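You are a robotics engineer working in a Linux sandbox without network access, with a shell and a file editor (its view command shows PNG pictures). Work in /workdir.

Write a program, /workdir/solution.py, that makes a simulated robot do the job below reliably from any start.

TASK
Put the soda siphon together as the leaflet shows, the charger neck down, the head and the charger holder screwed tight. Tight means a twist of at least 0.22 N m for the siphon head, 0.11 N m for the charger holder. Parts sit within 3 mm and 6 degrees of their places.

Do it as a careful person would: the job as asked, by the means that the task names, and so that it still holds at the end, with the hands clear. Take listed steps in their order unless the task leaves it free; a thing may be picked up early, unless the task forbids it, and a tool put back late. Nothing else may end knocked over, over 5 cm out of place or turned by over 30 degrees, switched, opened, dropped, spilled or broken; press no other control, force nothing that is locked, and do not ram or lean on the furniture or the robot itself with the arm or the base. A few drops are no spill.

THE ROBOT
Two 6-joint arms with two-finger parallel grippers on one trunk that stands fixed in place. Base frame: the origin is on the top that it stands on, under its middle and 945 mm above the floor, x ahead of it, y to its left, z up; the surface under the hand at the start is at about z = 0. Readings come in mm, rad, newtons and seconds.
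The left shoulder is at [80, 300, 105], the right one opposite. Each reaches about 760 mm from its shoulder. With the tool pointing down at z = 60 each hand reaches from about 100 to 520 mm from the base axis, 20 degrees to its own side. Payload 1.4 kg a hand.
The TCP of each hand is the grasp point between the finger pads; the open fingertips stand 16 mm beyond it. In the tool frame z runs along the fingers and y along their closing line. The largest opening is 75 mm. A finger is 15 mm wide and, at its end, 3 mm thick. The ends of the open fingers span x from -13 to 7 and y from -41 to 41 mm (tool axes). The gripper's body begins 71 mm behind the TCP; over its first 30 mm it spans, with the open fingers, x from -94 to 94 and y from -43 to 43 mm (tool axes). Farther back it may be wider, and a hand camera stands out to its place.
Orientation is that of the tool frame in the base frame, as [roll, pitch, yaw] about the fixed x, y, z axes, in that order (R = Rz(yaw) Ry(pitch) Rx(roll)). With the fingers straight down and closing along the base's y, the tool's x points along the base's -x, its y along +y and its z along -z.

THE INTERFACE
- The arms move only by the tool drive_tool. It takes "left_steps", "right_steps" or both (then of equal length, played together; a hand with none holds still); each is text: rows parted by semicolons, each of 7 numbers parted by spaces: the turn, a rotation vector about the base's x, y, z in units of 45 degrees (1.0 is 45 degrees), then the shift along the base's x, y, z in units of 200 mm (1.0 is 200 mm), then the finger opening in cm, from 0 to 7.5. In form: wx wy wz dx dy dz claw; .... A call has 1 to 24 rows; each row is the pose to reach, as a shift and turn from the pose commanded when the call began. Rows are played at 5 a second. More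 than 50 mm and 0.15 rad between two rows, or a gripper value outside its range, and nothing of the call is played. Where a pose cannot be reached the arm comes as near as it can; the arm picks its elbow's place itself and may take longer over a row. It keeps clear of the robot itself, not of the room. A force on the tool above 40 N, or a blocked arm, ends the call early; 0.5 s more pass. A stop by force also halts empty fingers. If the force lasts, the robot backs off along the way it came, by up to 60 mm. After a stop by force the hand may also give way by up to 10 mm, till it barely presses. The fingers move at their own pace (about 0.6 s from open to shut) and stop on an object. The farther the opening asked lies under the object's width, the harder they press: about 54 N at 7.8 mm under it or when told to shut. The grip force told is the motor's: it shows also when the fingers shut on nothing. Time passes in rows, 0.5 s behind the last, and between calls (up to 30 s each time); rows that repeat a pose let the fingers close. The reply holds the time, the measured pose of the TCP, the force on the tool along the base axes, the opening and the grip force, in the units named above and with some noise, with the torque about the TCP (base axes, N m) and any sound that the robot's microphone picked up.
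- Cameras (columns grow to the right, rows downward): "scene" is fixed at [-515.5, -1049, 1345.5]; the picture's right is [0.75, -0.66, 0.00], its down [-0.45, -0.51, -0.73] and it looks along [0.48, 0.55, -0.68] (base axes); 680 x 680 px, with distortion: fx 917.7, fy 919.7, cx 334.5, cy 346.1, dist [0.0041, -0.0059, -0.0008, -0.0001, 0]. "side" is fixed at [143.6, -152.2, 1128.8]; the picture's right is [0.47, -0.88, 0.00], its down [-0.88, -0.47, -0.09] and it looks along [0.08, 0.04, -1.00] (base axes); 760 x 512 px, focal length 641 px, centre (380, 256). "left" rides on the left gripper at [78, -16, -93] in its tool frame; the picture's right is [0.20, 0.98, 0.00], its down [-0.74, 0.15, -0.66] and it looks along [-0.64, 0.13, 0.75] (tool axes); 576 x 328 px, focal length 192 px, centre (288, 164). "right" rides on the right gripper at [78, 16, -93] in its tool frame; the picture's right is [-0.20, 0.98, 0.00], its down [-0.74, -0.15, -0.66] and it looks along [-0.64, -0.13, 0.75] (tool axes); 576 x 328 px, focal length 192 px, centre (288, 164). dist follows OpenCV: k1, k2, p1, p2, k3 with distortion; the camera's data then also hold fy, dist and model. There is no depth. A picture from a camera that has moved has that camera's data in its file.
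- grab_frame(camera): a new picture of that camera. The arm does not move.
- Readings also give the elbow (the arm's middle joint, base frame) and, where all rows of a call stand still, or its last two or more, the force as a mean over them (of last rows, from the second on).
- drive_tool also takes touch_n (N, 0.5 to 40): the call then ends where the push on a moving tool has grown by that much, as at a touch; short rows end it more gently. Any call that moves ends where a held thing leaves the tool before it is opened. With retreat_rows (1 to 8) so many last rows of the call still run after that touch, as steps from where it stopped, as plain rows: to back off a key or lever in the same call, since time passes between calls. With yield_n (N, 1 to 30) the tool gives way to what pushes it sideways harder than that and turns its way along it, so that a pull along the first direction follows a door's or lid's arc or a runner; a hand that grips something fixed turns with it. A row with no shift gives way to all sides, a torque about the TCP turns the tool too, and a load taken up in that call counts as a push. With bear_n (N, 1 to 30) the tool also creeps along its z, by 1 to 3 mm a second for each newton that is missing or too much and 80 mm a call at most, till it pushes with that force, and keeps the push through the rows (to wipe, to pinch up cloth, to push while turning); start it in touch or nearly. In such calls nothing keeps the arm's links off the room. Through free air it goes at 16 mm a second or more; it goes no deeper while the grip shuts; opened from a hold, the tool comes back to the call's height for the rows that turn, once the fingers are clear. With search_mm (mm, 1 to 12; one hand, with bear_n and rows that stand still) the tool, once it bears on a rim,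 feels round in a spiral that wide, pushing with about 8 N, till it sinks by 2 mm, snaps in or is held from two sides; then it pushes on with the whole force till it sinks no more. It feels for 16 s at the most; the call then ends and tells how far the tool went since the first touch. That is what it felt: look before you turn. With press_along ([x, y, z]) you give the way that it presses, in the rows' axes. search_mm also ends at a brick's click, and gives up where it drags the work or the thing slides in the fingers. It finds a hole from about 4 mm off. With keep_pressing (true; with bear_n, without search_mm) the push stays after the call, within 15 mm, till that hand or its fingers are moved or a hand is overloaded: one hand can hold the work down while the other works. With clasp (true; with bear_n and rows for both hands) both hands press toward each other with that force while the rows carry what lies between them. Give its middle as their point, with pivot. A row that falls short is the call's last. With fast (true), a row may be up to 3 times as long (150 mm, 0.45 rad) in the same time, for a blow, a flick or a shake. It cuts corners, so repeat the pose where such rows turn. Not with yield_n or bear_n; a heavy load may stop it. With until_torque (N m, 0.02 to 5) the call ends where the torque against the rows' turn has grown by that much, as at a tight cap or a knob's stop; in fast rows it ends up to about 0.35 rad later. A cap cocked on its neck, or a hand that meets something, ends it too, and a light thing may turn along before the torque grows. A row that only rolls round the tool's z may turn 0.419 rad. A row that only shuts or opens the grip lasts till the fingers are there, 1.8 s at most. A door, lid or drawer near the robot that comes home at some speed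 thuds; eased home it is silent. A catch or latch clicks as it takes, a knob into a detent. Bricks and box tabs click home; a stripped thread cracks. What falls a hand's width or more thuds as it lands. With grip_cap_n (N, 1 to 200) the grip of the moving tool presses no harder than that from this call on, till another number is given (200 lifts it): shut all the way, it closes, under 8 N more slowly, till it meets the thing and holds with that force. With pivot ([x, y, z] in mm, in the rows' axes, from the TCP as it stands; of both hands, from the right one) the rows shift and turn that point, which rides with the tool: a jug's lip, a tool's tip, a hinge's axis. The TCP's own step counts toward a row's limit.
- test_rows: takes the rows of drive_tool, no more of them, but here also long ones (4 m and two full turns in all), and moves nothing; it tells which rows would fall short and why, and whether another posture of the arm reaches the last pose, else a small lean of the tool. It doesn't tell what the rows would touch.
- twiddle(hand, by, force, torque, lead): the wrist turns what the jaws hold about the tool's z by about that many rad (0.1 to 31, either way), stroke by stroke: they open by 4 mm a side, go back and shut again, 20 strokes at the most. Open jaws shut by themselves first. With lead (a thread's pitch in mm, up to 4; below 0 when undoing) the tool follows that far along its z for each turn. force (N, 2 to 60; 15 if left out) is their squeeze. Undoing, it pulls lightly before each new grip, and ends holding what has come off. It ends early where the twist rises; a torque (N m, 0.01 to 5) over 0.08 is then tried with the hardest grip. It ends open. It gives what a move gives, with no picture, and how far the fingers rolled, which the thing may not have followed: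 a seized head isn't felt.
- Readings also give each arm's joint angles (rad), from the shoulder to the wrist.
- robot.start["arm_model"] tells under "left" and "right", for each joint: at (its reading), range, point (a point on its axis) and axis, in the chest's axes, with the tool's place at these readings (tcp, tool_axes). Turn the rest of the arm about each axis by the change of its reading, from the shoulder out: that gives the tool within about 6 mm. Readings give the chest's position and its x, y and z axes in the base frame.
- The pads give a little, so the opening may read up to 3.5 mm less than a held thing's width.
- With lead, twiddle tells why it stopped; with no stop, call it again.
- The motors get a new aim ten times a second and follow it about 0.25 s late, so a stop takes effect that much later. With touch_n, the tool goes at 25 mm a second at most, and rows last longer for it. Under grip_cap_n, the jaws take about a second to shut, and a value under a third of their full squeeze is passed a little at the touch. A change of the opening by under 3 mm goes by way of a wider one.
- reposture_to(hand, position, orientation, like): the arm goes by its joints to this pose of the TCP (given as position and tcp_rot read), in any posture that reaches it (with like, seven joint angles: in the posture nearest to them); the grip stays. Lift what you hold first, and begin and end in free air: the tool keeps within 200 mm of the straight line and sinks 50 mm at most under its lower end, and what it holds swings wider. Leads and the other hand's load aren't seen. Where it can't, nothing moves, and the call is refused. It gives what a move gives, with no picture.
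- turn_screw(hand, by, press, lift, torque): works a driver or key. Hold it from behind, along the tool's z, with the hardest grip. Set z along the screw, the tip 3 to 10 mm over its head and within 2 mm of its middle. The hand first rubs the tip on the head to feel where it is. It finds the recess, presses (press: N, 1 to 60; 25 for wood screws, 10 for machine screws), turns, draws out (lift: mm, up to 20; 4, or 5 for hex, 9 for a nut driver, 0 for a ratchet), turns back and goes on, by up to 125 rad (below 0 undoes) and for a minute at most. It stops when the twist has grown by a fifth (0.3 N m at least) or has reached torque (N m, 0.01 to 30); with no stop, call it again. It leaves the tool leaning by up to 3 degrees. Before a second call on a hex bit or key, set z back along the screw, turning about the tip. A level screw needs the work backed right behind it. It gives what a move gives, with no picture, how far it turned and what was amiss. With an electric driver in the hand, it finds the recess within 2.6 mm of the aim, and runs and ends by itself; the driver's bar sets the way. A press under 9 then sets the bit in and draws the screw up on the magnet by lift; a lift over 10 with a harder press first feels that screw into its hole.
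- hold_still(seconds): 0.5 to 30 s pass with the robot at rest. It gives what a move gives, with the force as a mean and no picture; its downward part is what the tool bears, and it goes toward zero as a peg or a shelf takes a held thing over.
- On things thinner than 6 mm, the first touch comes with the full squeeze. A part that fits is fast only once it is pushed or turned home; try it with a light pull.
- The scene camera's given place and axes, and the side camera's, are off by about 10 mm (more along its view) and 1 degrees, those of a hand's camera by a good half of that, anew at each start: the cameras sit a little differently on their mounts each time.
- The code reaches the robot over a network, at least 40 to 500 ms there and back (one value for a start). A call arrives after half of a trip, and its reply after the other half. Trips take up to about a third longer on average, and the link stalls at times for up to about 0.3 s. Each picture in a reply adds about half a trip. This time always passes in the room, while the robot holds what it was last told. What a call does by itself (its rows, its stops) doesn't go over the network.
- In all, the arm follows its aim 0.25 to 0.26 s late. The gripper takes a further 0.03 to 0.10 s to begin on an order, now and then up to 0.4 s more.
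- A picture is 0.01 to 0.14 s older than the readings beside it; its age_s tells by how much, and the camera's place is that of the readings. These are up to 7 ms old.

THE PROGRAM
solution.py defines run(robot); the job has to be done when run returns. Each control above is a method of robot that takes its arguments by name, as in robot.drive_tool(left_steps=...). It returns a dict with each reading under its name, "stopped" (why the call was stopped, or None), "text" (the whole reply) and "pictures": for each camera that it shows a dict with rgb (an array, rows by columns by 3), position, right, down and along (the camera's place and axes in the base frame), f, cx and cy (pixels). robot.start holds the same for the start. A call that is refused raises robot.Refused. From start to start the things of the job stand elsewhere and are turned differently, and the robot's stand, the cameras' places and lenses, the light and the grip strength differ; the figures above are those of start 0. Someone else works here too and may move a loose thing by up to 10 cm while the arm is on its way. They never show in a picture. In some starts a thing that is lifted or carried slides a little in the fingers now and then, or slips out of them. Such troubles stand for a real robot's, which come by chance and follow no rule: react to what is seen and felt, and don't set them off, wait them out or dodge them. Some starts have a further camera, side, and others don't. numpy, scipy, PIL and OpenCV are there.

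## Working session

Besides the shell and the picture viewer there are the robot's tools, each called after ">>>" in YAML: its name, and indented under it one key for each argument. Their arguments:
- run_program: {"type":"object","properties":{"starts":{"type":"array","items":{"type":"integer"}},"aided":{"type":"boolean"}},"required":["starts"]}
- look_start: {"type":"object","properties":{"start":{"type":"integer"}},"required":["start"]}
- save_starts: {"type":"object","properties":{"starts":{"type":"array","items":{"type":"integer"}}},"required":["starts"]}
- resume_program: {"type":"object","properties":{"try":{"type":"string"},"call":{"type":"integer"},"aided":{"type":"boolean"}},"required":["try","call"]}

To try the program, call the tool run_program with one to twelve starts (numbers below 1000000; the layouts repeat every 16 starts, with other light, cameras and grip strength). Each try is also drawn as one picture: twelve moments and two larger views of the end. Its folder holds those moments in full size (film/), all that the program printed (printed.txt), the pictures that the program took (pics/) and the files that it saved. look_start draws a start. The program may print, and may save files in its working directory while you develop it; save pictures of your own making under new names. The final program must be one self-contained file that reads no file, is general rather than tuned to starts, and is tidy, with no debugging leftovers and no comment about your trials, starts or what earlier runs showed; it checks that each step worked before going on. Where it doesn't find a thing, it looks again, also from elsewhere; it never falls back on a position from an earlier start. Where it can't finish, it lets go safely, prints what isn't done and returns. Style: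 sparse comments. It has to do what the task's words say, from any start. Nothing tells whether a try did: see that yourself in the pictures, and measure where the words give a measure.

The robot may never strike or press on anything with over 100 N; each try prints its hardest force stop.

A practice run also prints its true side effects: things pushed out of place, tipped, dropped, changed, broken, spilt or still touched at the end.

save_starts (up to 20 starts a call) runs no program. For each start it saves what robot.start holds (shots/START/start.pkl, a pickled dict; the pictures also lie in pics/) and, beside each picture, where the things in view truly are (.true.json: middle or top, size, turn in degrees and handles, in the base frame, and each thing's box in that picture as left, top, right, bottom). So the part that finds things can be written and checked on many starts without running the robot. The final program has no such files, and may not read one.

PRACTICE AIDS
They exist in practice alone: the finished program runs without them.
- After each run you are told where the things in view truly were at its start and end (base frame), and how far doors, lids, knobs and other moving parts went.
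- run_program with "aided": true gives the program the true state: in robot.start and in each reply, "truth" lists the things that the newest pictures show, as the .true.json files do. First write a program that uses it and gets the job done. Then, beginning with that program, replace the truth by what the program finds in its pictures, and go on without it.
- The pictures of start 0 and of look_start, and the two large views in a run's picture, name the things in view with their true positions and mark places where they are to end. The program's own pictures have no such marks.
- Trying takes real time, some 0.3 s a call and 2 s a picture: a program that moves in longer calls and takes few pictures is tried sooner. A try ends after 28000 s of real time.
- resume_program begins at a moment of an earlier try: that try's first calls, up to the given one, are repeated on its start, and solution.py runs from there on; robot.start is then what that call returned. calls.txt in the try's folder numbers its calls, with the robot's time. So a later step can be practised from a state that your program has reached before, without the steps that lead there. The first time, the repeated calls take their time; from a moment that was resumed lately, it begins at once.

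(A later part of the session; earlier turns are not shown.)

View /workdir/v/a.png

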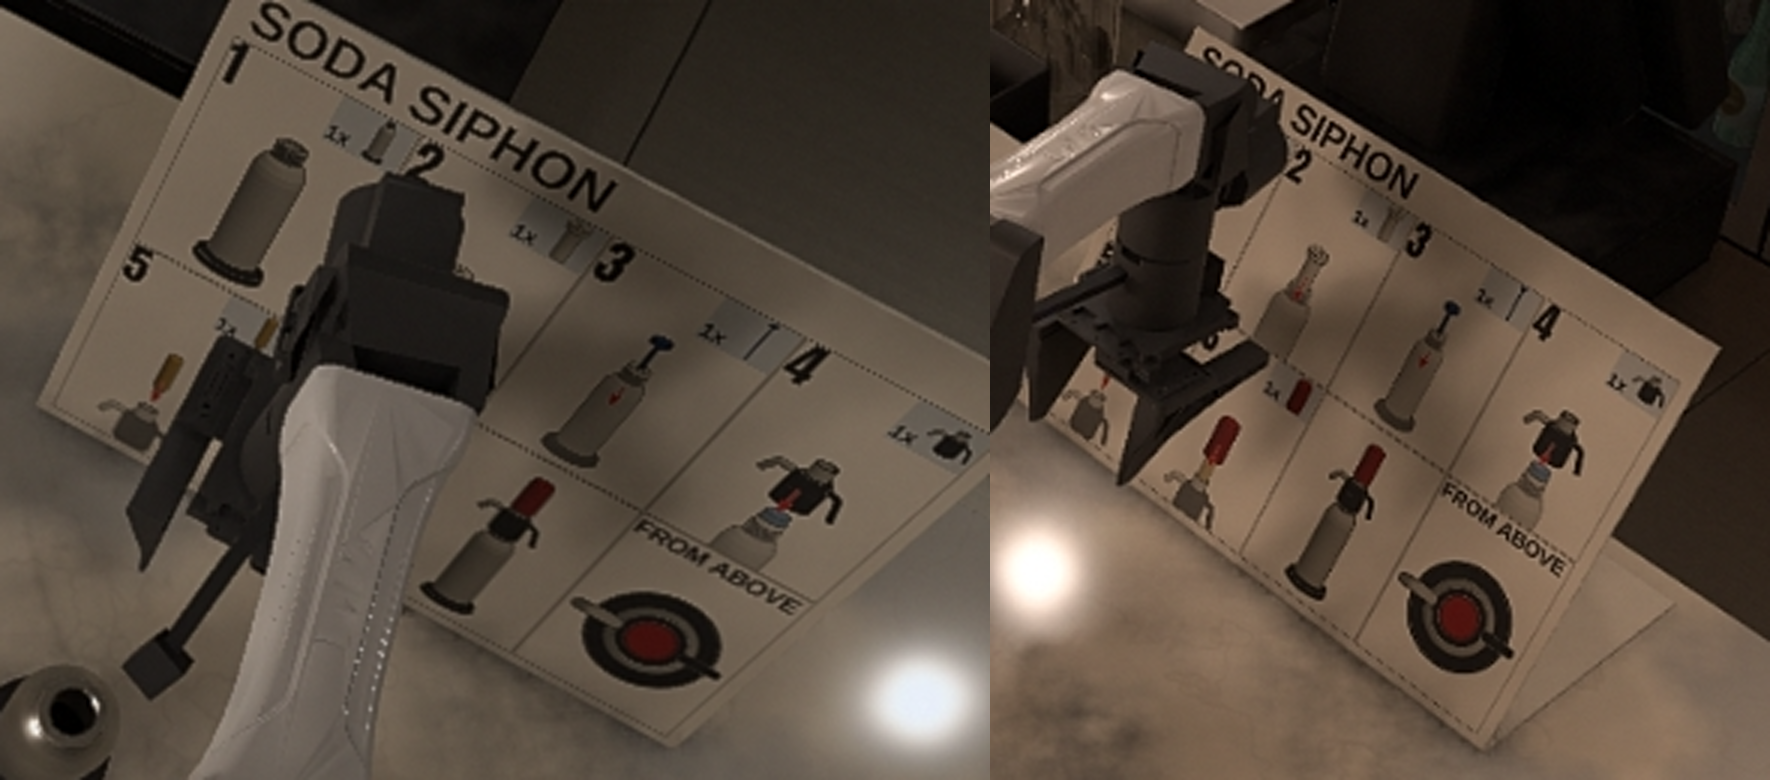

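View /workdir/v/sc0.png

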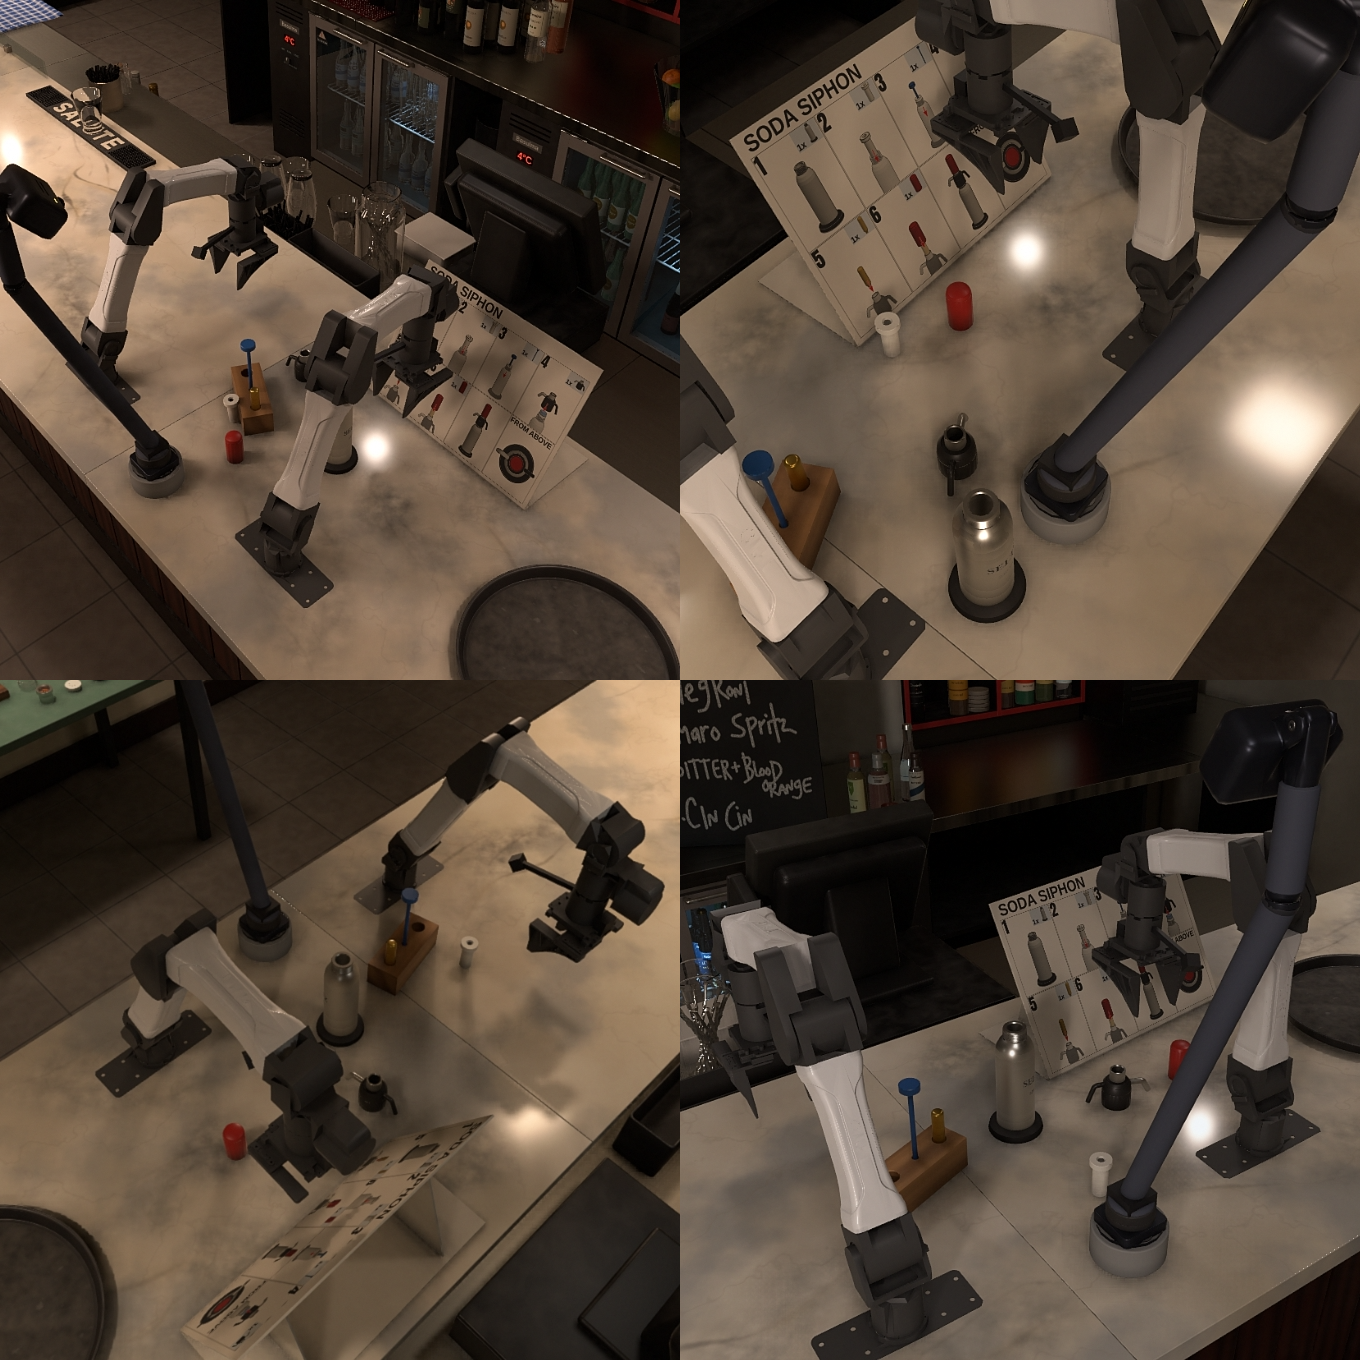

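View /workdir/v/sc1.png

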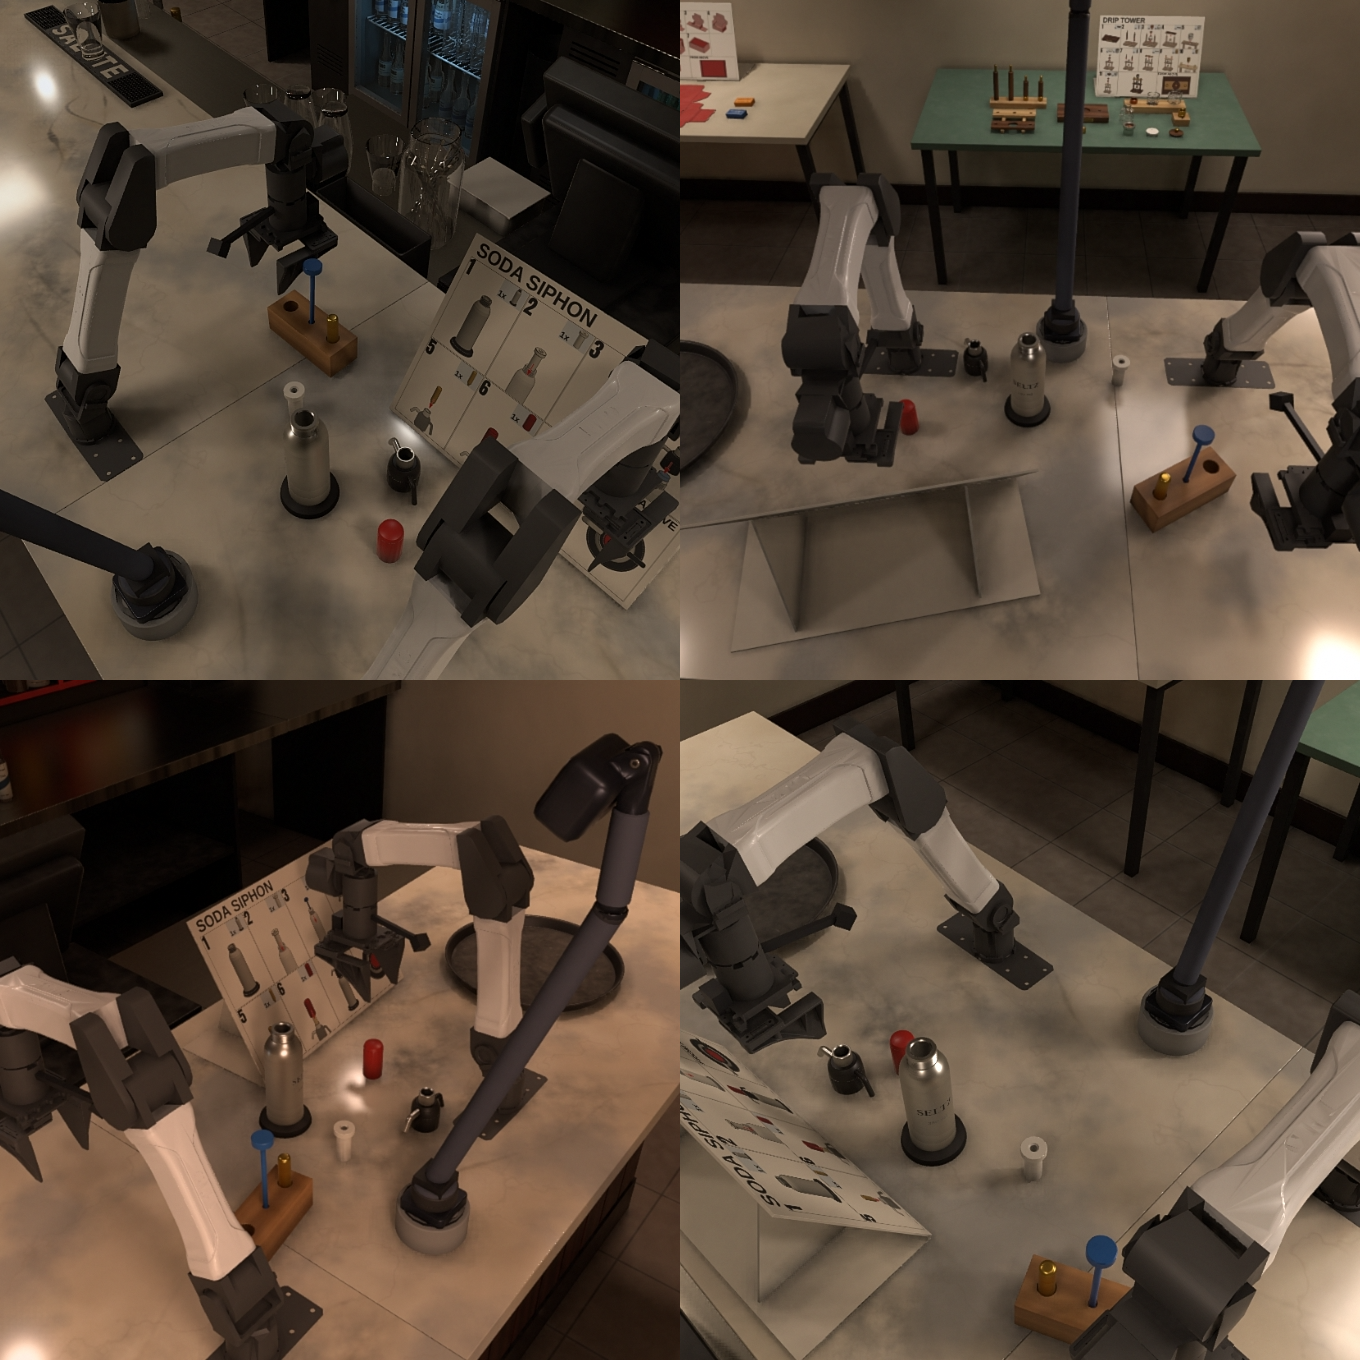

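View /workdir/v/sc2.png

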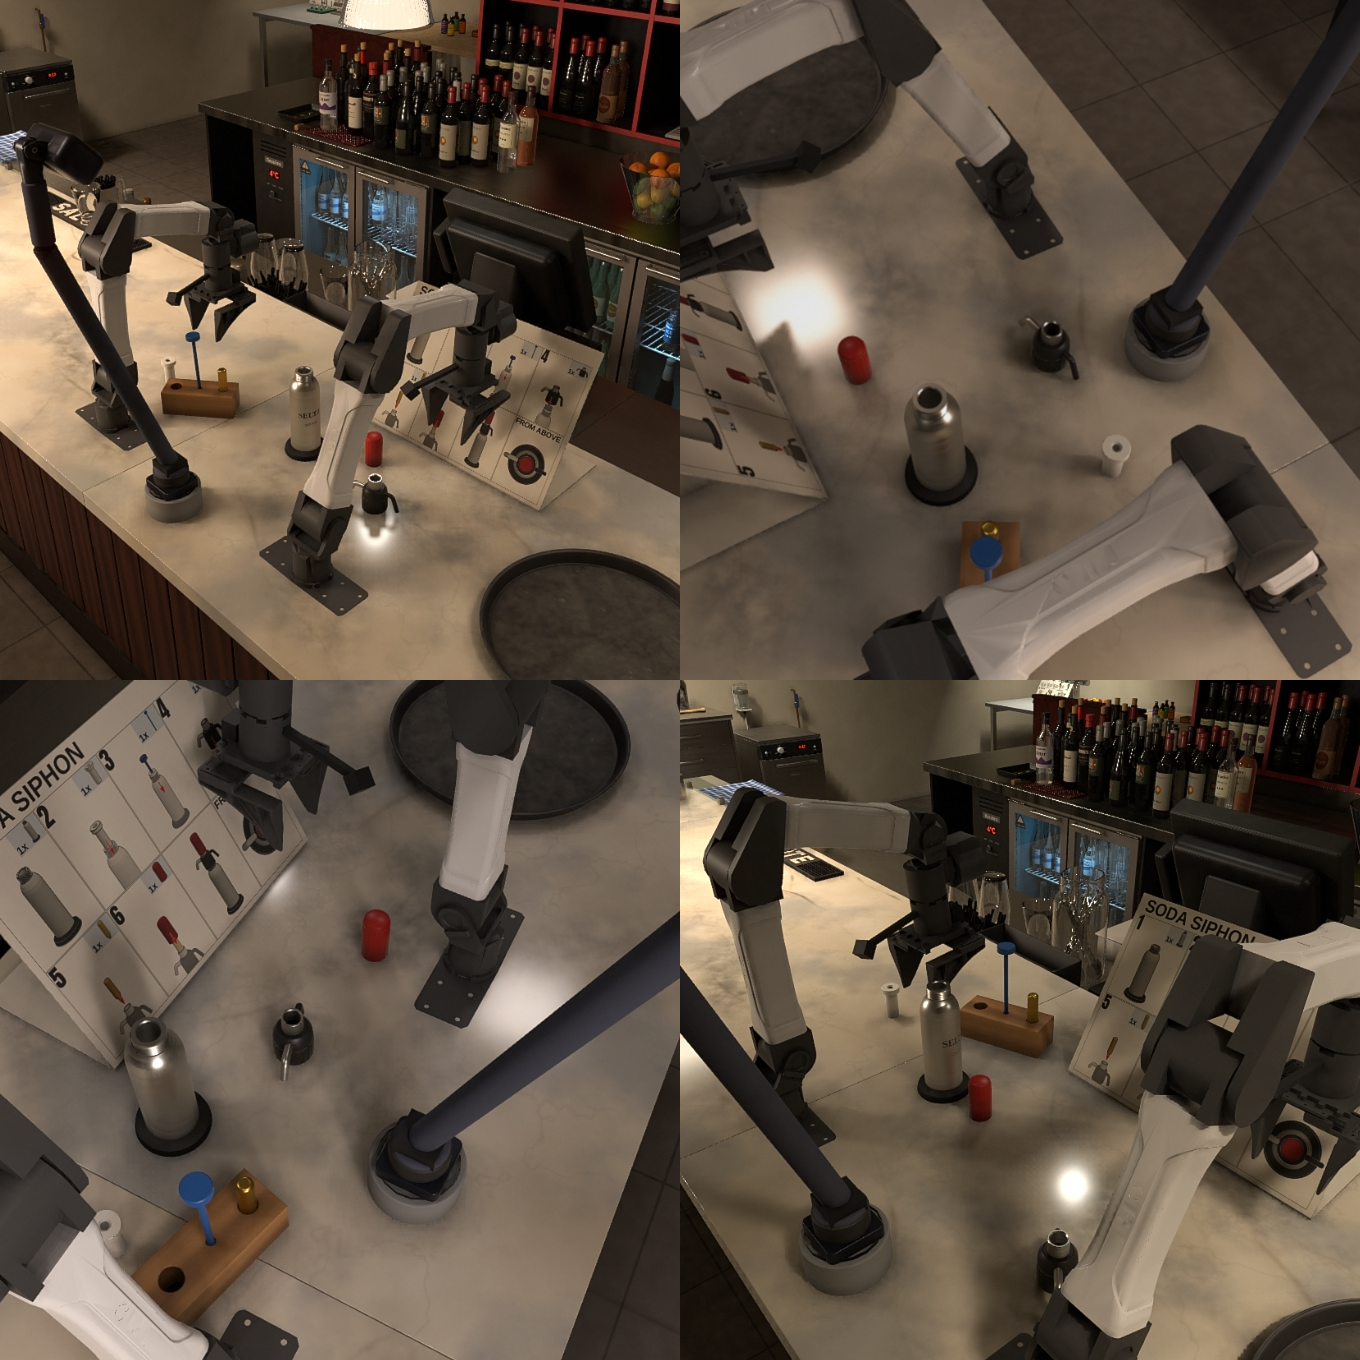

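View /workdir/v/sc3.png

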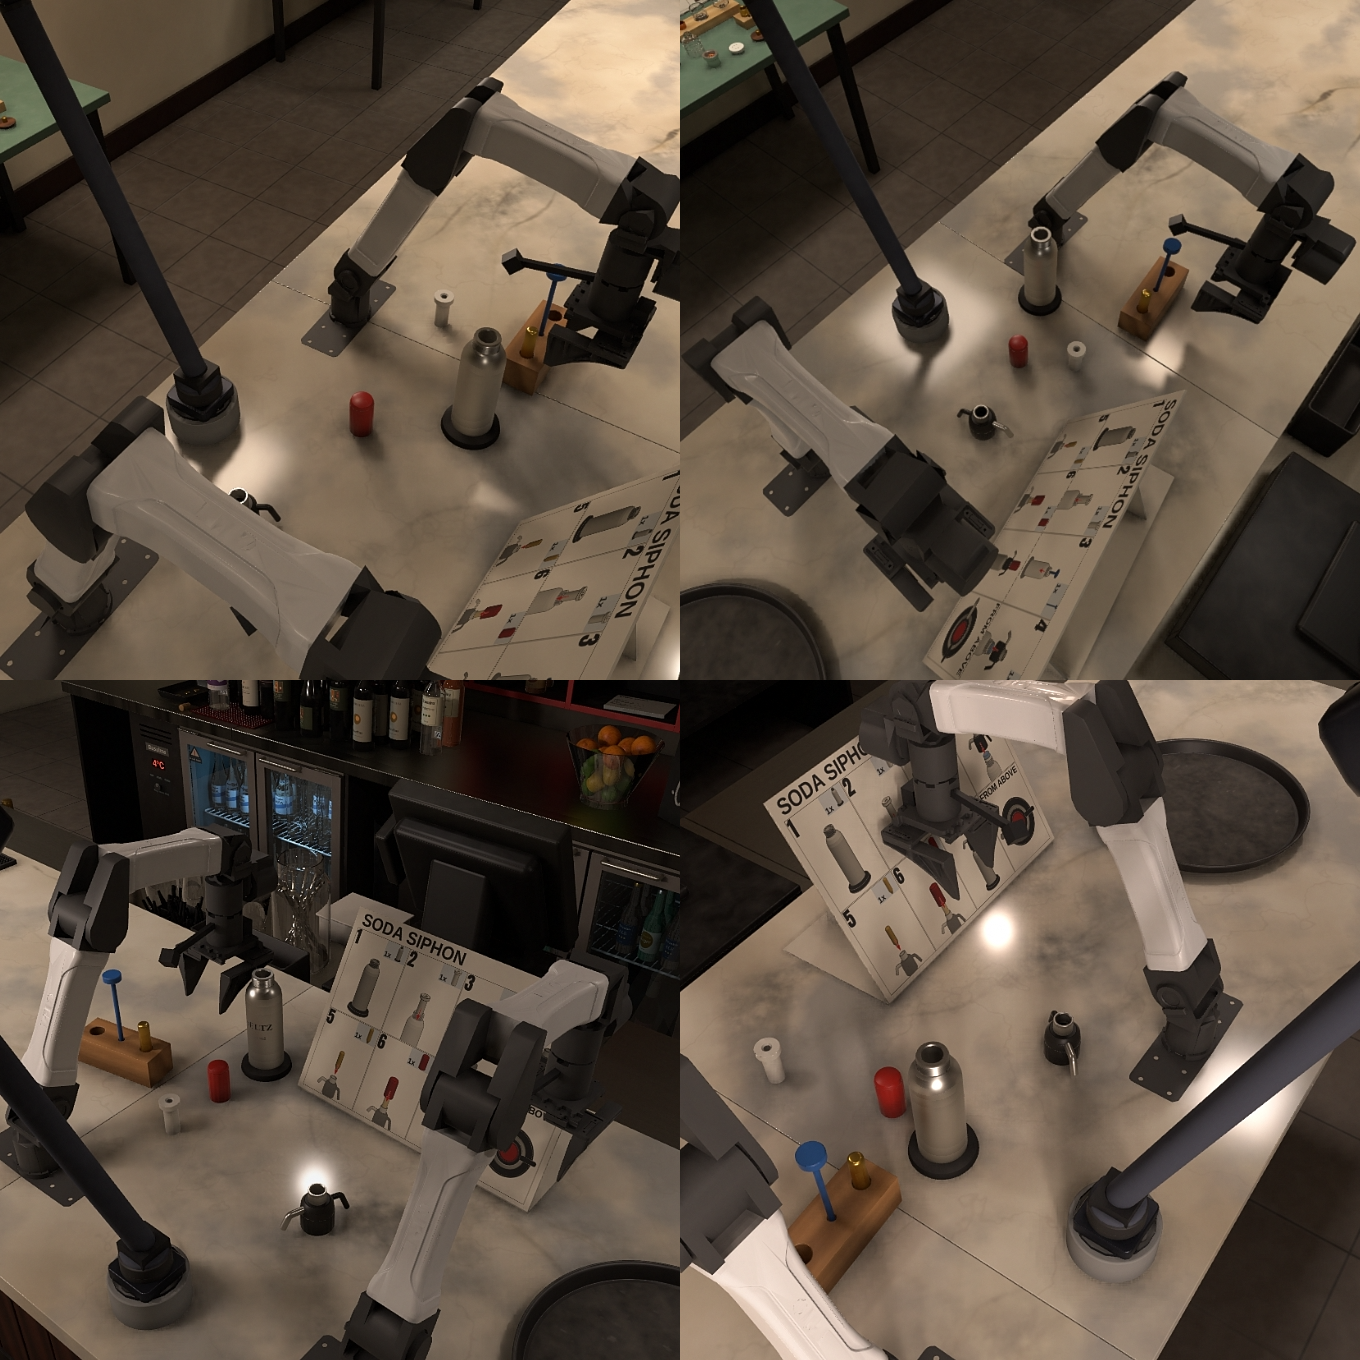

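>>> look_start:
  start: 9

```text
time_s: 0.0
left_position: [396.5, 296.4, 117.3]
left_tcp_rot: [-3.136, -0.016, -3.142]
left_force: [-0.1, -0.7, 0.6]
left_ft_torque: [-0.01, 0.01, 0.0]
left_gripper_width: 75.1
left_gripper_force: 0.0
left_joint angles: [0.007, 0.44, 0.0, 1.321, 1.398, 1.566, 0.007]
left_elbow: [192.8, 298.0, 344.5]
right_position: [396.7, -296.7, 122.2]
right_tcp_rot: [3.136, -0.024, -3.142]
right_force: [0.3, -0.7, -0.3]
right_ft_torque: [-0.01, -0.01, -0.01]
right_gripper_width: 75.0
right_gripper_force: 0.0
right_joint angles: [0.007, 0.45, 0.0, 1.285, 1.429, 1.566, 0.007]
right_elbow: [195.6, -298.0, 340.9]
chest position: [-0.2, -0.1, 105.0]
chest axes: [[1.0, 0.0, 0.0], [0.0, 1.0, 0.0], [0.0, 0.0, 1.0]]
pictures: runs/002_start9/pics/000_scene.png, runs/002_start9/pics/000_right.png, runs/002_start9/pics/000_left.png, runs/002_start9/pics/000_side.png
```

View /workdir/runs/002_start9/pics/000_side.png

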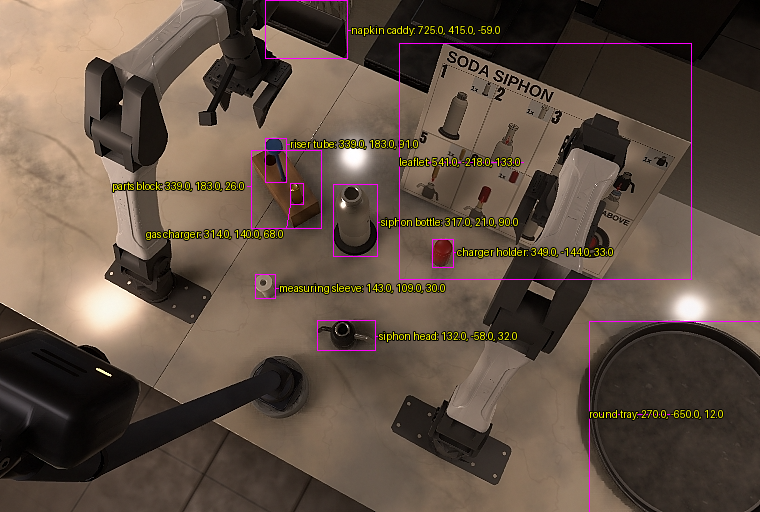

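```bash
cd /workdir; cat > kin.py <<'E'
import numpy as np
from scipy.spatial.transform import Rotation as Rot
def rotv(v):
    v=np.asarray(v,float); a=np.linalg.norm(v)
    if a<1e-12: return np.eye(3)
    k=v/a; K=np.array([[0,-k[2],k[1]],[k[2],0,-k[0]],[-k[1],k[0],0]])
    return np.eye(3)+np.sin(a)*K+(1-np.cos(a))*K@K
def logr(R): return Rot.from_matrix(R).as_rotvec()
def rpy(r): return Rot.from_euler('xyz',r).as_matrix()
J=[0,1,3,4,5,6]
class Chain:
    def __init__(s,m,chest):
        s.at=np.array(m['at'])[J]; s.rng=np.array(m['range'])[J]
        s.pt=np.array(m['point'])[J]+chest; s.ax=np.array(m['axis'])[J]; s.ax/=np.linalg.norm(s.ax,axis=1)[:,None]
        s.tcp=np.array(m['tcp'])+chest; s.R=Rot.from_matrix(np.array(m['tool_axes']).T).as_matrix()
    def fk(s,q,full=False):
        R=np.eye(3);t=np.zeros(3);P=[];A=[]
        for i in range(6):
            P.append(R@s.pt[i]+t);A.append(R@s.ax[i])
            Ri=rotv(s.ax[i]*(q[i]-s.at[i]))
            t=t+R@(s.pt[i]-Ri@s.pt[i]);R=R@Ri
        p=R@s.tcp+t;Rt=R@s.R
        return (p,Rt,np.array(P),np.array(A)) if full else (p,Rt)
    def ik(s,p,R,q0,it=40):
        q=np.array(q0,float)
        for _ in range(it):
            pp,RR,P,A=s.fk(q,True)
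            e=np.r_[(p-pp)/200,logr(R@RR.T)]
            if np.abs(e).max()<1e-4:break
            Jm=np.vstack([np.cross(A,pp-P).T/200,A.T])
            d=np.linalg.solve(Jm.T@Jm+1e-3*np.eye(6),Jm.T@e)
            q=np.clip(q+d*min(1,0.5/np.abs(d).max()),s.rng[:,0],s.rng[:,1])
        return q,np.abs(e).max()
def tool(az,tilt,roll=0):
    R0=np.diag([-1.,1,-1])
    return rotv([0,0,az])@rotv([0,-tilt,0])@R0@rotv([0,0,roll])
E
cat > t1.py <<'E'
import pickle
from kin import *
np.set_printoptions(precision=3,suppress=True,linewidth=160)
d=pickle.load(open('shots/0/start.pkl','rb'))
ch={h:Chain(d['arm_model'][h],np.array(d['chest position'])) for h in('left','right')}
for s in range(16):
    e=pickle.load(open(f'shots/{s}/start.pkl','rb'))
    for h in ch:
        p,R=ch[h].fk(np.array(e[h+'_joint angles'])[J])
        if s<3: print(s,h,p-e[h+'_position'],np.degrees(logr(R@rpy(e[h+'_tcp_rot']).T)))
c=ch['left']
for h in ch:
    q=np.array([0,0,np.pi/2,np.pi/2,np.pi/2,0]); p,R,P,A=ch[h].fk(q,True); print(p,R,P,A,sep='\n')
for tilt in (0,10,20,30,45,60,75,90):
    row=[]
    for r in (120,160,200,250,300,350,400,450,500,550,600):
        ok=[z for z in range(0,520,20) if c.ik(np.array([60+r,300,z]),tool(0,np.radians(tilt)),c.at)[1]<1e-3]
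        row.append(f'{r}:{min(ok)}-{max(ok)}' if ok else f'{r}:-')
    print(tilt,*row)
E
python3 t1.py
```

```text
0 left [-0.075  0.131  0.328] [ 0.049 -0.091  0.025]
0 right [0.286 0.046 0.128] [-0.009 -0.054 -0.034]
1 left [ 0.289 -0.406  0.178] [-0.017  0.02  -0.021]
1 right [0.09  0.169 0.18 ] [-0.055  0.027  0.036]
2 left [-0.139  0.118 -0.041] [ 0.047  0.08  -0.032]
2 right [0.125 0.145 0.064] [ 0.055 -0.031 -0.024]
[281.054 299.973 188.807]
[[-1. -0.  0.]
 [-0.  1. -0.]
 [-0. -0. -1.]]
[[ 60.    300.     64.2  ]
 [ 80.001 299.94  105.1  ]
 [ 79.969 300.009 369.102]
 [325.004 299.969 429.109]
 [364.477 300.038 355.119]
 [325.037 299.969 319.799]]
[[ 0.  0. -1.]
 [-0.  1.  0.]
 [-0.  1.  0.]
 [-0.  1. -0.]
 [ 1.  0. -0.]
 [-0.  0.  1.]]
[ 281.026 -300.028  188.855]
[[-1. -0. -0.]
 [-0.  1. -0.]
 [ 0. -0. -1.]]
[[  60.    -300.      64.2  ]
 [  80.045 -299.942  105.1  ]
 [  79.954 -299.941  369.078]
 [ 325.004 -299.958  429.141]
 [ 364.449 -299.96   355.078]
 [ 324.995 -299.96   319.825]]
[[ 0.  0.  1.]
 [-0.  1.  0.]
 [-0.  1. -0.]
 [-0.  1.  0.]
 [-1. -0. -0.]
 [-0. -0. -1.]]
0 120:0-140 160:0-160 200:0-160 250:0-160 300:0-160 350:0-140 400:0-100 450:0-40 500:- 550:- 600:-
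10 120:0-180 160:0-200 200:0-200 250:0-200 300:0-200 350:0-180 400:0-160 450:0-120 500:0-40 550:- 600:-
20 120:0-200 160:0-220 200:0-240 250:0-260 300:0-260 350:0-240 400:0-220 450:0-180 500:0-120 550:0-20 600:-
30 120:0-240 160:0-260 200:0-280 250:0-300 300:0-300 350:0-300 400:0-280 450:0-240 500:0-200 550:0-120 600:0-0
45 120:40-300 160:0-340 200:0-360 250:0-360 300:0-360 350:0-360 400:0-340 450:0-320 500:0-280 550:0-240 600:0-160
60 120:140-380 160:100-400 200:40-420 250:20-440 300:0-440 350:0-440 400:0-420 450:0-400 500:0-360 550:0-320 600:0-280
75 120:220-460 160:200-480 200:140-500 250:100-500 300:80-500 350:0-500 400:0-480 450:0-460 500:0-440 550:0-400 600:0-360
90 120:300-500 160:280-500 200:220-500 250:160-500 300:140-500 350:100-500 400:80-500 450:60-500 500:20-500 550:0-480 600:0-440
```

```bash
cd /workdir; cat > lib0.py <<'E'
import pickle, time
np.set_printoptions(precision=2,suppress=True,linewidth=160)
class Bot:
    def __init__(s,robot):
        s.r=robot; s.last=robot.start; s.log=[]; s.claw={h:robot.start[h+'_gripper_width']/10 for h in('left','right')}; s.truth={}
        s.note(robot.start,'start')
    def note(s,rep,tag):
        for t in rep.get('truth',[]) if isinstance(rep.get('truth'),list) else rep.get('truth',{}).get('things',[]): s.truth[t['name']]=t
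        if 'left_position' in rep: s.last=rep
        s.log.append((tag,rep)); return rep
    def pose(s,h): return np.array(s.last[h+'_position'],float),rpy(s.last[h+'_tcp_rot'])
    def rows(s,h,dp,w,claw=None,step=40,ang=.12,hold=0):
        if claw is not None: s.claw[h]=claw
        n=max(1,int(np.ceil(max(np.linalg.norm(dp)/step,np.linalg.norm(w)/ang))))
        return [np.r_[np.array(w)*min(k,n)/n/(np.pi/4),np.array(dp)*min(k,n)/n/200,min(7.5,s.claw[h])] for k in range(1,n+1+hold)]
    def drive(s,tag='drive',**kw):
        for k in('left_steps','right_steps'):
            if k in kw: kw[k]='; '.join(' '.join(f'{x:.5f}' for x in r) for r in kw[k])
        return s.note(s.r.drive_tool(**kw),tag)
    def rel(s,h,dp,w=(0,0,0),claw=None,step=40,ang=.12,hold=0,**kw):
        return s.drive(**{h+'_steps':s.rows(h,dp,w,claw,step,ang,hold)},**kw)
    def go(s,h,p,R,n=1,**kw):
        for i in range(n):
            p0,R0=s.pose(h); rep=s.rel(h,np.array(p)-p0,logr(R@R0.T),**kw)
            p0,R0=s.pose(h); print(h,'go',np.array(p),'err',p0-p,np.degrees(logr(R0@R.T)),rep['stopped'],'F',rep[h+'_force'])
        return rep
    def pic(s,c,tag=''): return s.note(s.r.grab_frame(camera=c),'pic '+tag)
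    def at(s,n): return np.array(s.truth[n]['centre'],float)
    def save(s): pickle.dump(s.log,open('log.pkl','wb'))
BASE={'left':np.array([60,300.]),'right':np.array([60,-300.])}
def azim(h,p): d=np.array(p[:2])-BASE[h]; return np.arctan2(d[1],d[0])
D=np.radians
E
cat > e1.py <<'E'
def run(robot):
    import os; print(os.getcwd(), robot.start.keys()); print(str(robot.start['truth'])[:600])
    b=Bot(robot)
    t0=time.time()
    for h in('left','right'):
        p,R=b.pose(h); r=b.go(h,[330,p[1],170],tool(0,D(10)))
    print(r['text'], r.keys(), list(r['pictures']), time.time()-t0)
    b.go('left',[280,300,300],tool(0,D(45)),n=3)
    b.go('right',[280,-300,300],tool(0,D(45)),n=3)
    for ax in range(3):
        for sg in (1,-1):
            out=[]
            for k in range(8):
                p0,_=b.pose('left'); d=np.zeros(3); d[ax]=sg*1.5; b.rel('left',d); out.append(b.pose('left')[0][ax]-p0[ax])
            print(ax,sg,np.array(out), b.last['left_force'])
    print(time.time()-t0)
    r=b.pic('left'); print(r['text'],r.keys(),time.time()-t0)
    b.pic('right'); b.pic('scene')
    print(time.time()-t0)
    b.save()
E
cat kin.py lib0.py e1.py > solution.py
```

```text
(no output)
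```

>>> run_program:
  starts: [9]
  aided: true

```text
start 9: the program ran to its end; ended at 48 s after 59 calls; force stops 0; side effects: none; picture: runs/003_start9/film.png
truly, at the start (base frame, mm): siphon bottle middle [317.0, 21.0, 90.0], turned 40.0 degrees; measuring sleeve middle [143.0, 109.0, 30.0], turned -176.0 degrees; riser tube middle [339.0, 183.0, 91.0], turned -119.0 degrees; gas charger middle [314.0, 140.0, 68.0], turned -119.0 degrees; siphon head middle [132.0, -58.0, 32.0], turned 104.0 degrees; charger holder middle [349.0, -144.0, 33.0], turned 3.0 degrees; parts block middle [339.0, 183.0, 26.0], turned -119.0 degrees; leaflet middle [541.0, -218.0, 133.0], turned -89.0 degrees; round tray middle [270.0, -650.0, 12.0], turned -90.0 degrees; napkin caddy middle [725.0, 415.0, -59.0], turned -90.0 degrees
truly, at the end (base frame, mm): siphon bottle middle [317.0, 21.0, 90.0], turned 40.0 degrees; measuring sleeve middle [143.0, 109.0, 30.0], turned -176.0 degrees; riser tube middle [339.0, 183.0, 91.0], turned -119.0 degrees; gas charger middle [314.0, 140.0, 68.0], turned -119.0 degrees; siphon head middle [132.0, -58.0, 32.0], turned 104.0 degrees; charger holder middle [349.0, -144.0, 33.0], turned 3.0 degrees; parts block middle [339.0, 183.0, 26.0], turned -119.0 degrees; leaflet middle [541.0, -218.0, 133.0], turned -89.0 degrees
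tilt': 0, 'foot_top_z': [36.0, 101.0]}, {'name': 'siphon head', 'centre': [132
left go [330.  296.4 170. ] err [ 0.6  0.3 -1.1] [-0.09  0.2   0.08] None F [2.9, -1.0, 1.3]
right go [ 330.  -296.4  170. ] err [ 0.6 -1.2 -1.4] [ 0.2   0.26 -0.06] None F [3.6, 0.0, 1.7]
time_s: 2.7
left_position: [330.0, 296.2, 168.7]
left_tcp_rot: [-3.14, 0.171, -3.142]
left_force: [0.7, -0.2, 0.5]
left_ft_torque: [-0.03, 0.02, -0.06]
left_gripper_width: 75.1
left_gripper_force: 0.2
left_joint angles: [0.012, 0.016, 0.0, 1.62, 1.335, 1.571, 0.01]
left_elbow: [83.9, 299.3, 367.3]
right_position: [330.6, -297.6, 168.6]
right_tcp_rot: [3.138, 0.17, 3.14]
right_force: [3.6, 0.0, 1.7]
right_ft_torque: [0.02, 0.06, -0.02]
right_gripper_width: 75.0
right_gripper_force: 0.0
right_joint angles: [0.007, 0.019, 0.0, 1.616, 1.335, 1.569, 0.009]
right_elbow: [87.4, -298.2, 369.5]
right joints allow a turn about the tool's z of: [2.094, -2.094]
chest position: [-0.2, -0.1, 105.0]
chest axes: [[1.0, 0.0, 0.0], [0.0, 1.0, 0.0], [0.0, 0.0, 1.0]] dict_keys(['stopped', 'text', 'time_s', 'left_position', 'left_tcp_rot', 'left_force', 'left_ft_torque', 'left_gripper_width', 'left_gripper_force', 'left_joint angles', 'left_elbow', 'right_position', 'right_tcp_rot', 'right_force', 'right_ft_torque', 'right_gripper_width', 'right_gripper_force', 'right_joint angles', 'right_elbow', "right joints allow a turn about the tool's z of", 'chest position', 'chest axes', 'truth', 'pictures']) [] 1.9855437278747559
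left go [280 300 300] err [-0.1  0.1 -0.4] [0.02 0.19 0.12] None F [0.8, -1.3, -0.7]
left go [280 300 300] err [-0.4  0.7 -0.5] [0.02 0.19 0.12] None F [0.0, 0.3, -0.3]
left go [280 300 300] err [-0.2 -0.1 -0.5] [0.02 0.19 0.05] None F [0.0, 0.1, -0.4]
right go [ 280 -300  300] err [ 0.9  0.4 -0.8] [ 0.07  0.37 -0.43] None F [-0.4, 1.2, -2.1]
right go [ 280 -300  300] err [-0.4  0.3  1.2] [-0.23 -0.09 -0.32] None F [-0.2, -0.1, -0.6]
right go [ 280 -300  300] err [-0.8  0.1  1.3] [-0.02 -0.61  0.35] None F [0.0, 0.1, -1.5]
0 1 [1.1 0.8 1.3 2.1 0.5 1.7 1.7 1.9] [-0.2, -0.3, -0.9]
0 -1 [-0.2 -0.9 -0.7 -1.3 -1.5 -1.3 -1.3 -2.1] [0.3, 0.9, 0.5]
1 1 [1.4 1.8 1.8 1.3 1.9 1.2 1.7 1.6] [-0.5, -0.3, -0.6]
1 -1 [-1.2 -1.6 -1.8 -1.1 -2.2 -1.6 -1.6 -1.3] [-0.2, 1.1, 0.0]
2 1 [0.2 2.2 1.3 1.4 1.6 1.7 1.8 1.6] [-0.1, 0.6, -0.6]
2 -1 [ 0.  -2.3 -1.9 -1.6 -1.6 -1.3 -1.2 -1.4] [0.7, 0.1, 0.5]
44.18059420585632
taken dict_keys(['stopped', 'text', 'taken', 'truth', 'pictures']) 45.53126287460327
48.201271057128906
```

```bash
cd /workdir; ls -R runs/003_start9 | head -40; head -20 runs/003_start9/printed.txt | cut -c1-400; head -8 runs/003_start9/calls.txt | cut -c1-300; python3 -c "
import pickle
L=pickle.load(open('runs/003_start9/log.pkl','rb'))
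for t,r in L[-3:]:
    print(t,r['truth'],{c:{a:b for a,b in p.items() if a!='rgb'} for c,p in r['pictures'].items()})
print(L[5][1]['truth'])
" | cut -c1-1500
```

```text
runs/003_start9:
calls.txt
film
film.png
log.pkl
pics
printed.txt
solution.py

runs/003_start9/film:
00_0s.png
01_6s.png
02_11s.png
03_16s.png
04_22s.png
05_27s.png
06_27s.png
07_33s.png
08_38s.png
09_44s.png
10_48s.png
11_48s.png

runs/003_start9/pics:
000_left.json
000_left.png
000_right.json
000_right.png
000_scene.json
000_scene.png
000_side.json
000_side.png
065_left.json
065_left.png
066_right.json
066_right.png
067_scene.json
067_scene.png
/workdir/runs/003_start9 dict_keys(['stopped', 'text', 'time_s', 'left_position', 'left_tcp_rot', 'left_force', 'left_ft_torque', 'left_gripper_width', 'left_gripper_force', 'left_joint angles', 'left_elbow', 'right_position', 'right_tcp_rot', 'right_force', 'right_ft_torque', 'right_gripper_width', 'right_gripper_force', 'right_joint angles', 'right_elbow', 'chest position', 'chest axes', 'truth'
[{'name': 'siphon bottle', 'centre': [317.0, 21.0, 90.0], 'size': [84.0, 84.0, 180.0], 'yaw': 40.0, 'tilt': 0, 'foot_top_z': [0.0, 180.0]}, {'name': 'measuring sleeve', 'centre': [143.0, 109.0, 30.0], 'size': [32.0, 32.0, 59.0], 'yaw': -176.0, 'tilt': 0, 'foot_top_z': [0.0, 59.0]}, {'name': 'riser tube', 'centre': [339.0, 183.0, 91.0], 'size': [29.0, 29.0, 170.0], 'yaw': -119.0, 'tilt': 0, 'foot_t
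left go [330.  296.4 170. ] err [ 0.6  0.3 -1.1] [-0.09  0.2   0.08] None F [2.9, -1.0, 1.3]
right go [ 330.  -296.4  170. ] err [ 0.6 -1.2 -1.4] [ 0.2   0.26 -0.06] None F [3.6, 0.0, 1.7]
time_s: 2.7
left_position: [330.0, 296.2, 168.7]
left_tcp_rot: [-3.14, 0.171, -3.142]
left_force: [0.7, -0.2, 0.5]
left_ft_torque: [-0.03, 0.02, -0.06]
left_gripper_width: 75.1
left_gripper_force: 0.2
left_joint angles: [0.012, 0.016, 0.0, 1.62, 1.335, 1.571, 0.01]
left_elbow: [83.9, 299.3, 367.3]
right_position: [330.6, -297.6, 168.6]
right_tcp_rot: [3.138, 0.17, 3.14]
right_force: [3.6, 0.0, 1.7]
right_ft_torque: [0.02, 0.06, -0.02]
right_gripper_width: 75.0
right_gripper_force: 0.0
right_joint angles: [0.007, 0.019, 0.0, 1.616, 1.335, 1.569, 0.009]
1 1.3 s drive_tool
2 2.7 s drive_tool
3 4.7 s drive_tool
4 5.5 s drive_tool
5 6.3 s drive_tool
6 8.1 s drive_tool
7 8.9 s drive_tool
8 9.8 s drive_tool
pic  [{'name': 'siphon bottle', 'centre': [317.0, 21.0, 90.0], 'size': [84.0, 84.0, 180.0], 'yaw': 40.0, 'tilt': 0, 'foot_top_z': [0.0, 180.0]}, {'name': 'measuring sleeve', 'centre': [143.0, 109.0, 30.0], 'size': [32.0, 32.0, 59.0], 'yaw': -176.0, 'tilt': 0, 'foot_top_z': [0.0, 59.0]}, {'name': 'riser tube', 'centre': [339.0, 183.0, 91.0], 'size': [29.0, 29.0, 170.0], 'yaw': -119.0, 'tilt': 0, 'foot_top_z': [6.0, 176.0]}, {'name': 'gas charger', 'centre': [314.0, 140.0, 68.0], 'size': [18.0, 18.0, 64.0], 'yaw': -119.0, 'tilt': 0, 'foot_top_z': [36.0, 101.0]}, {'name': 'siphon head', 'centre': [132.0, -58.0, 32.0], 'size': [106.0, 47.0, 64.0], 'yaw': 104.0, 'tilt': 0, 'foot_top_z': [0.0, 64.0]}, {'name': 'charger holder', 'centre': [349.0, -144.0, 33.0], 'size': [34.0, 34.0, 65.0], 'yaw': 3.0, 'tilt': 0, 'foot_top_z': [0.0, 65.0]}, {'name': 'parts block', 'centre': [339.0, 183.0, 26.0], 'size':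 [150.0, 60.0, 52.0], 'yaw': -119.0, 'tilt': 0, 'foot_top_z': [0.0, 52.0]}, {'name': 'leaflet', 'centre': [541.0, -218.0, 133.0], 'size': [420.0, 193.0, 265.0], 'yaw': -89.0, 'tilt': 0, 'foot_top_z': [0.0, 265.0]}] {'left': {'position': array([158.8, 284.1, 312.5]), 'right': array([-0.1428,  0.9793, -0.1432]), 'down': array([0.0521, 0.152 , 0.987 ]), 'along': array([ 0.9884,  0.1335, -0.0727]), 'f': 192.4, 'cx': 288.0, 'cy': 164.0, 'age_s': 0.053}}
pic  [{'name': 'siphon bottle', 'centre': [317.0, 21.0, 90.0], 'size': [84.0, 84.0, 180.0], 'yaw': 40.0, 'tilt': 0, 'foot_top_z': [0.0, 180.0]}, {'name': 'measuring sleeve', 'centre': [143.0, 109.0, 30.0], 'size': [32.0, 32.0, 59.0], 'yaw': -176.0, 'tilt': 0, 'foot_top_z': [0.0, 59.0]}, {'name': 'riser tube', 'centre': [339.0, 183.0, 91.0], 'size': [29.0, 29.0, 170.0], 'yaw': -119.0, 'tilt': 0, 'foot_top_z': [6.0, 176.0]}, {'name': 'gas charger', 'centre': [314.0, 140.0, 68.0], 'size': [18.0, 18.0, 64.0], 'yaw': -119.0, 'tilt': 0, 'foot_top_z': [36.0, 101.0]}, {'name': 'siphon head', 'centre': [132.0, -58.0, 32.0], 'size': [106.0, 47.0, 64.0], 'yaw': 104.0, 'tilt': 0, 'foot_top_z': [0.0, 64.0]}, {'name': 'charger holder', 'centre': [349.0, -144.0, 33.0], 'size': [34.0, 34.0, 65.0], 'yaw': 3.0, 'tilt': 0, 'foot_top_z': [0.0, 65.0]}, {'name': 'parts block', 'centre': [339.0, 183.0, 26.0], 'size': [150.0, 60.0, 52.0], 'yaw': -119.0, 'tilt': 0, 'foot_top_z': [0.0, 52.0]}, {'name': 'leaflet', 'centre': [541.0, -218.0, 133.0], 'size': [420.0, 193.0, 265.0], 'yaw': -89.0, 'tilt': 0, 'foot_top_z': [0.0, 265.0]}] {'right': {'position': array([ 159. , -284.1,  310.8]), 'right': array([0.1374, 0.9799, 0.1448]), 'down': array([ 0.0475, -0.1525,  0.9872]), 'along': array([ 0.9893, -0.1287, -0.0676]), 'f': 192.4, 'cx': 288.0, 'cy': 164.0, 'age_s':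 0.024}}
pic  [{'name': 'siphon bottle', 'centre': [317.0, 21.0, 90.0], 'size': [84.0, 84.0, 180.0], 'yaw': 40.0, 'tilt': 0, 'foot_top_z': [0.0, 180.0]}, {'name': 'measuring sleeve', 'centre': [143.0, 109.0, 30.0], 'size': [32.0, 32.0, 59.0], 'yaw': -176.0, 'tilt': 0, 'foot_top_z': [0.0, 59.0]}, {'name': 'riser tube', 'centre': [339.0, 183.0, 91.0], 'size': [29.0, 29.0, 170.0], 'yaw': -119.0, 'tilt': 0, 'foot_top_z': [6.0, 176.0]}, {'name': 'gas charger', 'centre': [314.0, 140.0, 68.0], 'size': [18.0, 18.0, 64.0], 'yaw': -119.0, 'tilt': 0, 'foot_top_z': [36.0, 101.0]}, {'name': 'siphon head', 'centre': [132.0, -58.0, 32.0], 'size': [106.0, 47.0, 64.0], 'yaw': 104.0, 'tilt': 0, 'foot_top_z': [0.0, 64.0]}, {'name': 'charger holder', 'centre': [349.0, -144.0, 33.0], 'size': [34.0, 34.0, 65.0], 'yaw': 3.0, 'tilt': 0, 'foot_top_z': [0.0, 65.0]}, {'name': 'parts block', 'centre': [339.0, 183.0, 26.0], 'size': [150.0, 60.0, 52.0], 'yaw': -119.0, 'tilt': 0, 'foot_top_z': [0.0, 52.0]}, {'name': 'leaflet', 'centre': [541.0, -218.0, 133.0], 'size': [420.0, 193.0, 265.0], 'yaw': -89.0, 'tilt': 0, 'foot_top_z': [0.0, 265.0]}] {'scene': {'position': array([451.4, 424. , 953.3]), 'right': array([-0.8843,  0.4669,  0.    ]), 'down': array([ 0.3983,  0.7543, -0.5219]), 'along': array([-0.2437, -0.4615, -0.853 ]), 'f': 917.7, 'cx': 334.5, 'cy': 346.1, 'fy': 919.7, 'dist': array([ 0.0041, -0.0059, -0.0008, -0.0001,  0.    ]), 'model': 'radial', 'age_s': 0.024}}
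[{'name': 'siphon bottle', 'centre': [317.0, 21.0, 90.0], 'size': [84.0, 84.0, 180.0], 'yaw': 40.0, 'tilt': 0, 'foot_top_z': [0.0, 180.0]}, {'name': 'measuring sleeve', 'centre': [143.0, 109.0, 30.0], 'size': [32.0, 32.0, 59.0], 'yaw': -176.0, 'tilt': 0, 'foot_top_z': [0.0, 59.0]}, {'name': 'riser tube', 'centre': [339.0, 183.0, 91.0], 'size': [29.0, 29.0, 170.0], 'yaw': -119.0, 'tilt': 0, 'foot_top_z': [6.0, 176.0]}, {'name': 'gas charger', 'centre': [314.0, 140.0, 68.0], 'size': [18.0, 18.0, 64.0], 'yaw': -119.0, 'tilt': 0, 'foot_top_z': [36.0, 101.0]}, {'name': 'siphon head', 'centre': [132.0, -58.0, 32.0], 'size': [106.0, 47.0, 64.0], 'yaw': 104.0, 'tilt': 0, 'foot_top_z': [0.0, 64.0]}, {'name': 'charger holder', 'centre': [349.0, -144.0, 33.0], 'size': [34.0, 34.0, 65.0], 'yaw': 3.0, 'tilt': 0, 'foot_top_z': [0.0, 65.0]}, {'name': 'leaflet', 'centre': [541.0, -218.0, 133.0], 'size': [420.0, 193.0, 265.0], 'yaw': -89.0, 'tilt': 0, 'foot_top_z': [0.0, 265.0]}, {'name': 'parts block', 'centre': [339.0, 183.0, 26.0], 'size': [150.0, 60.0, 52.0], 'yaw': -119.0, 'tilt': 0, 'foot_top_z': [0.0, 52.0]}, {'name': 'round tray', 'centre': [270.0, -650.0, 12.0], 'size': [350.0, 350.0, 24.0], 'yaw': -90.0, 'tilt': 0, 'foot_top_z': [0.0, 24.0]}]
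```

View /workdir/runs/003_start9/film.png

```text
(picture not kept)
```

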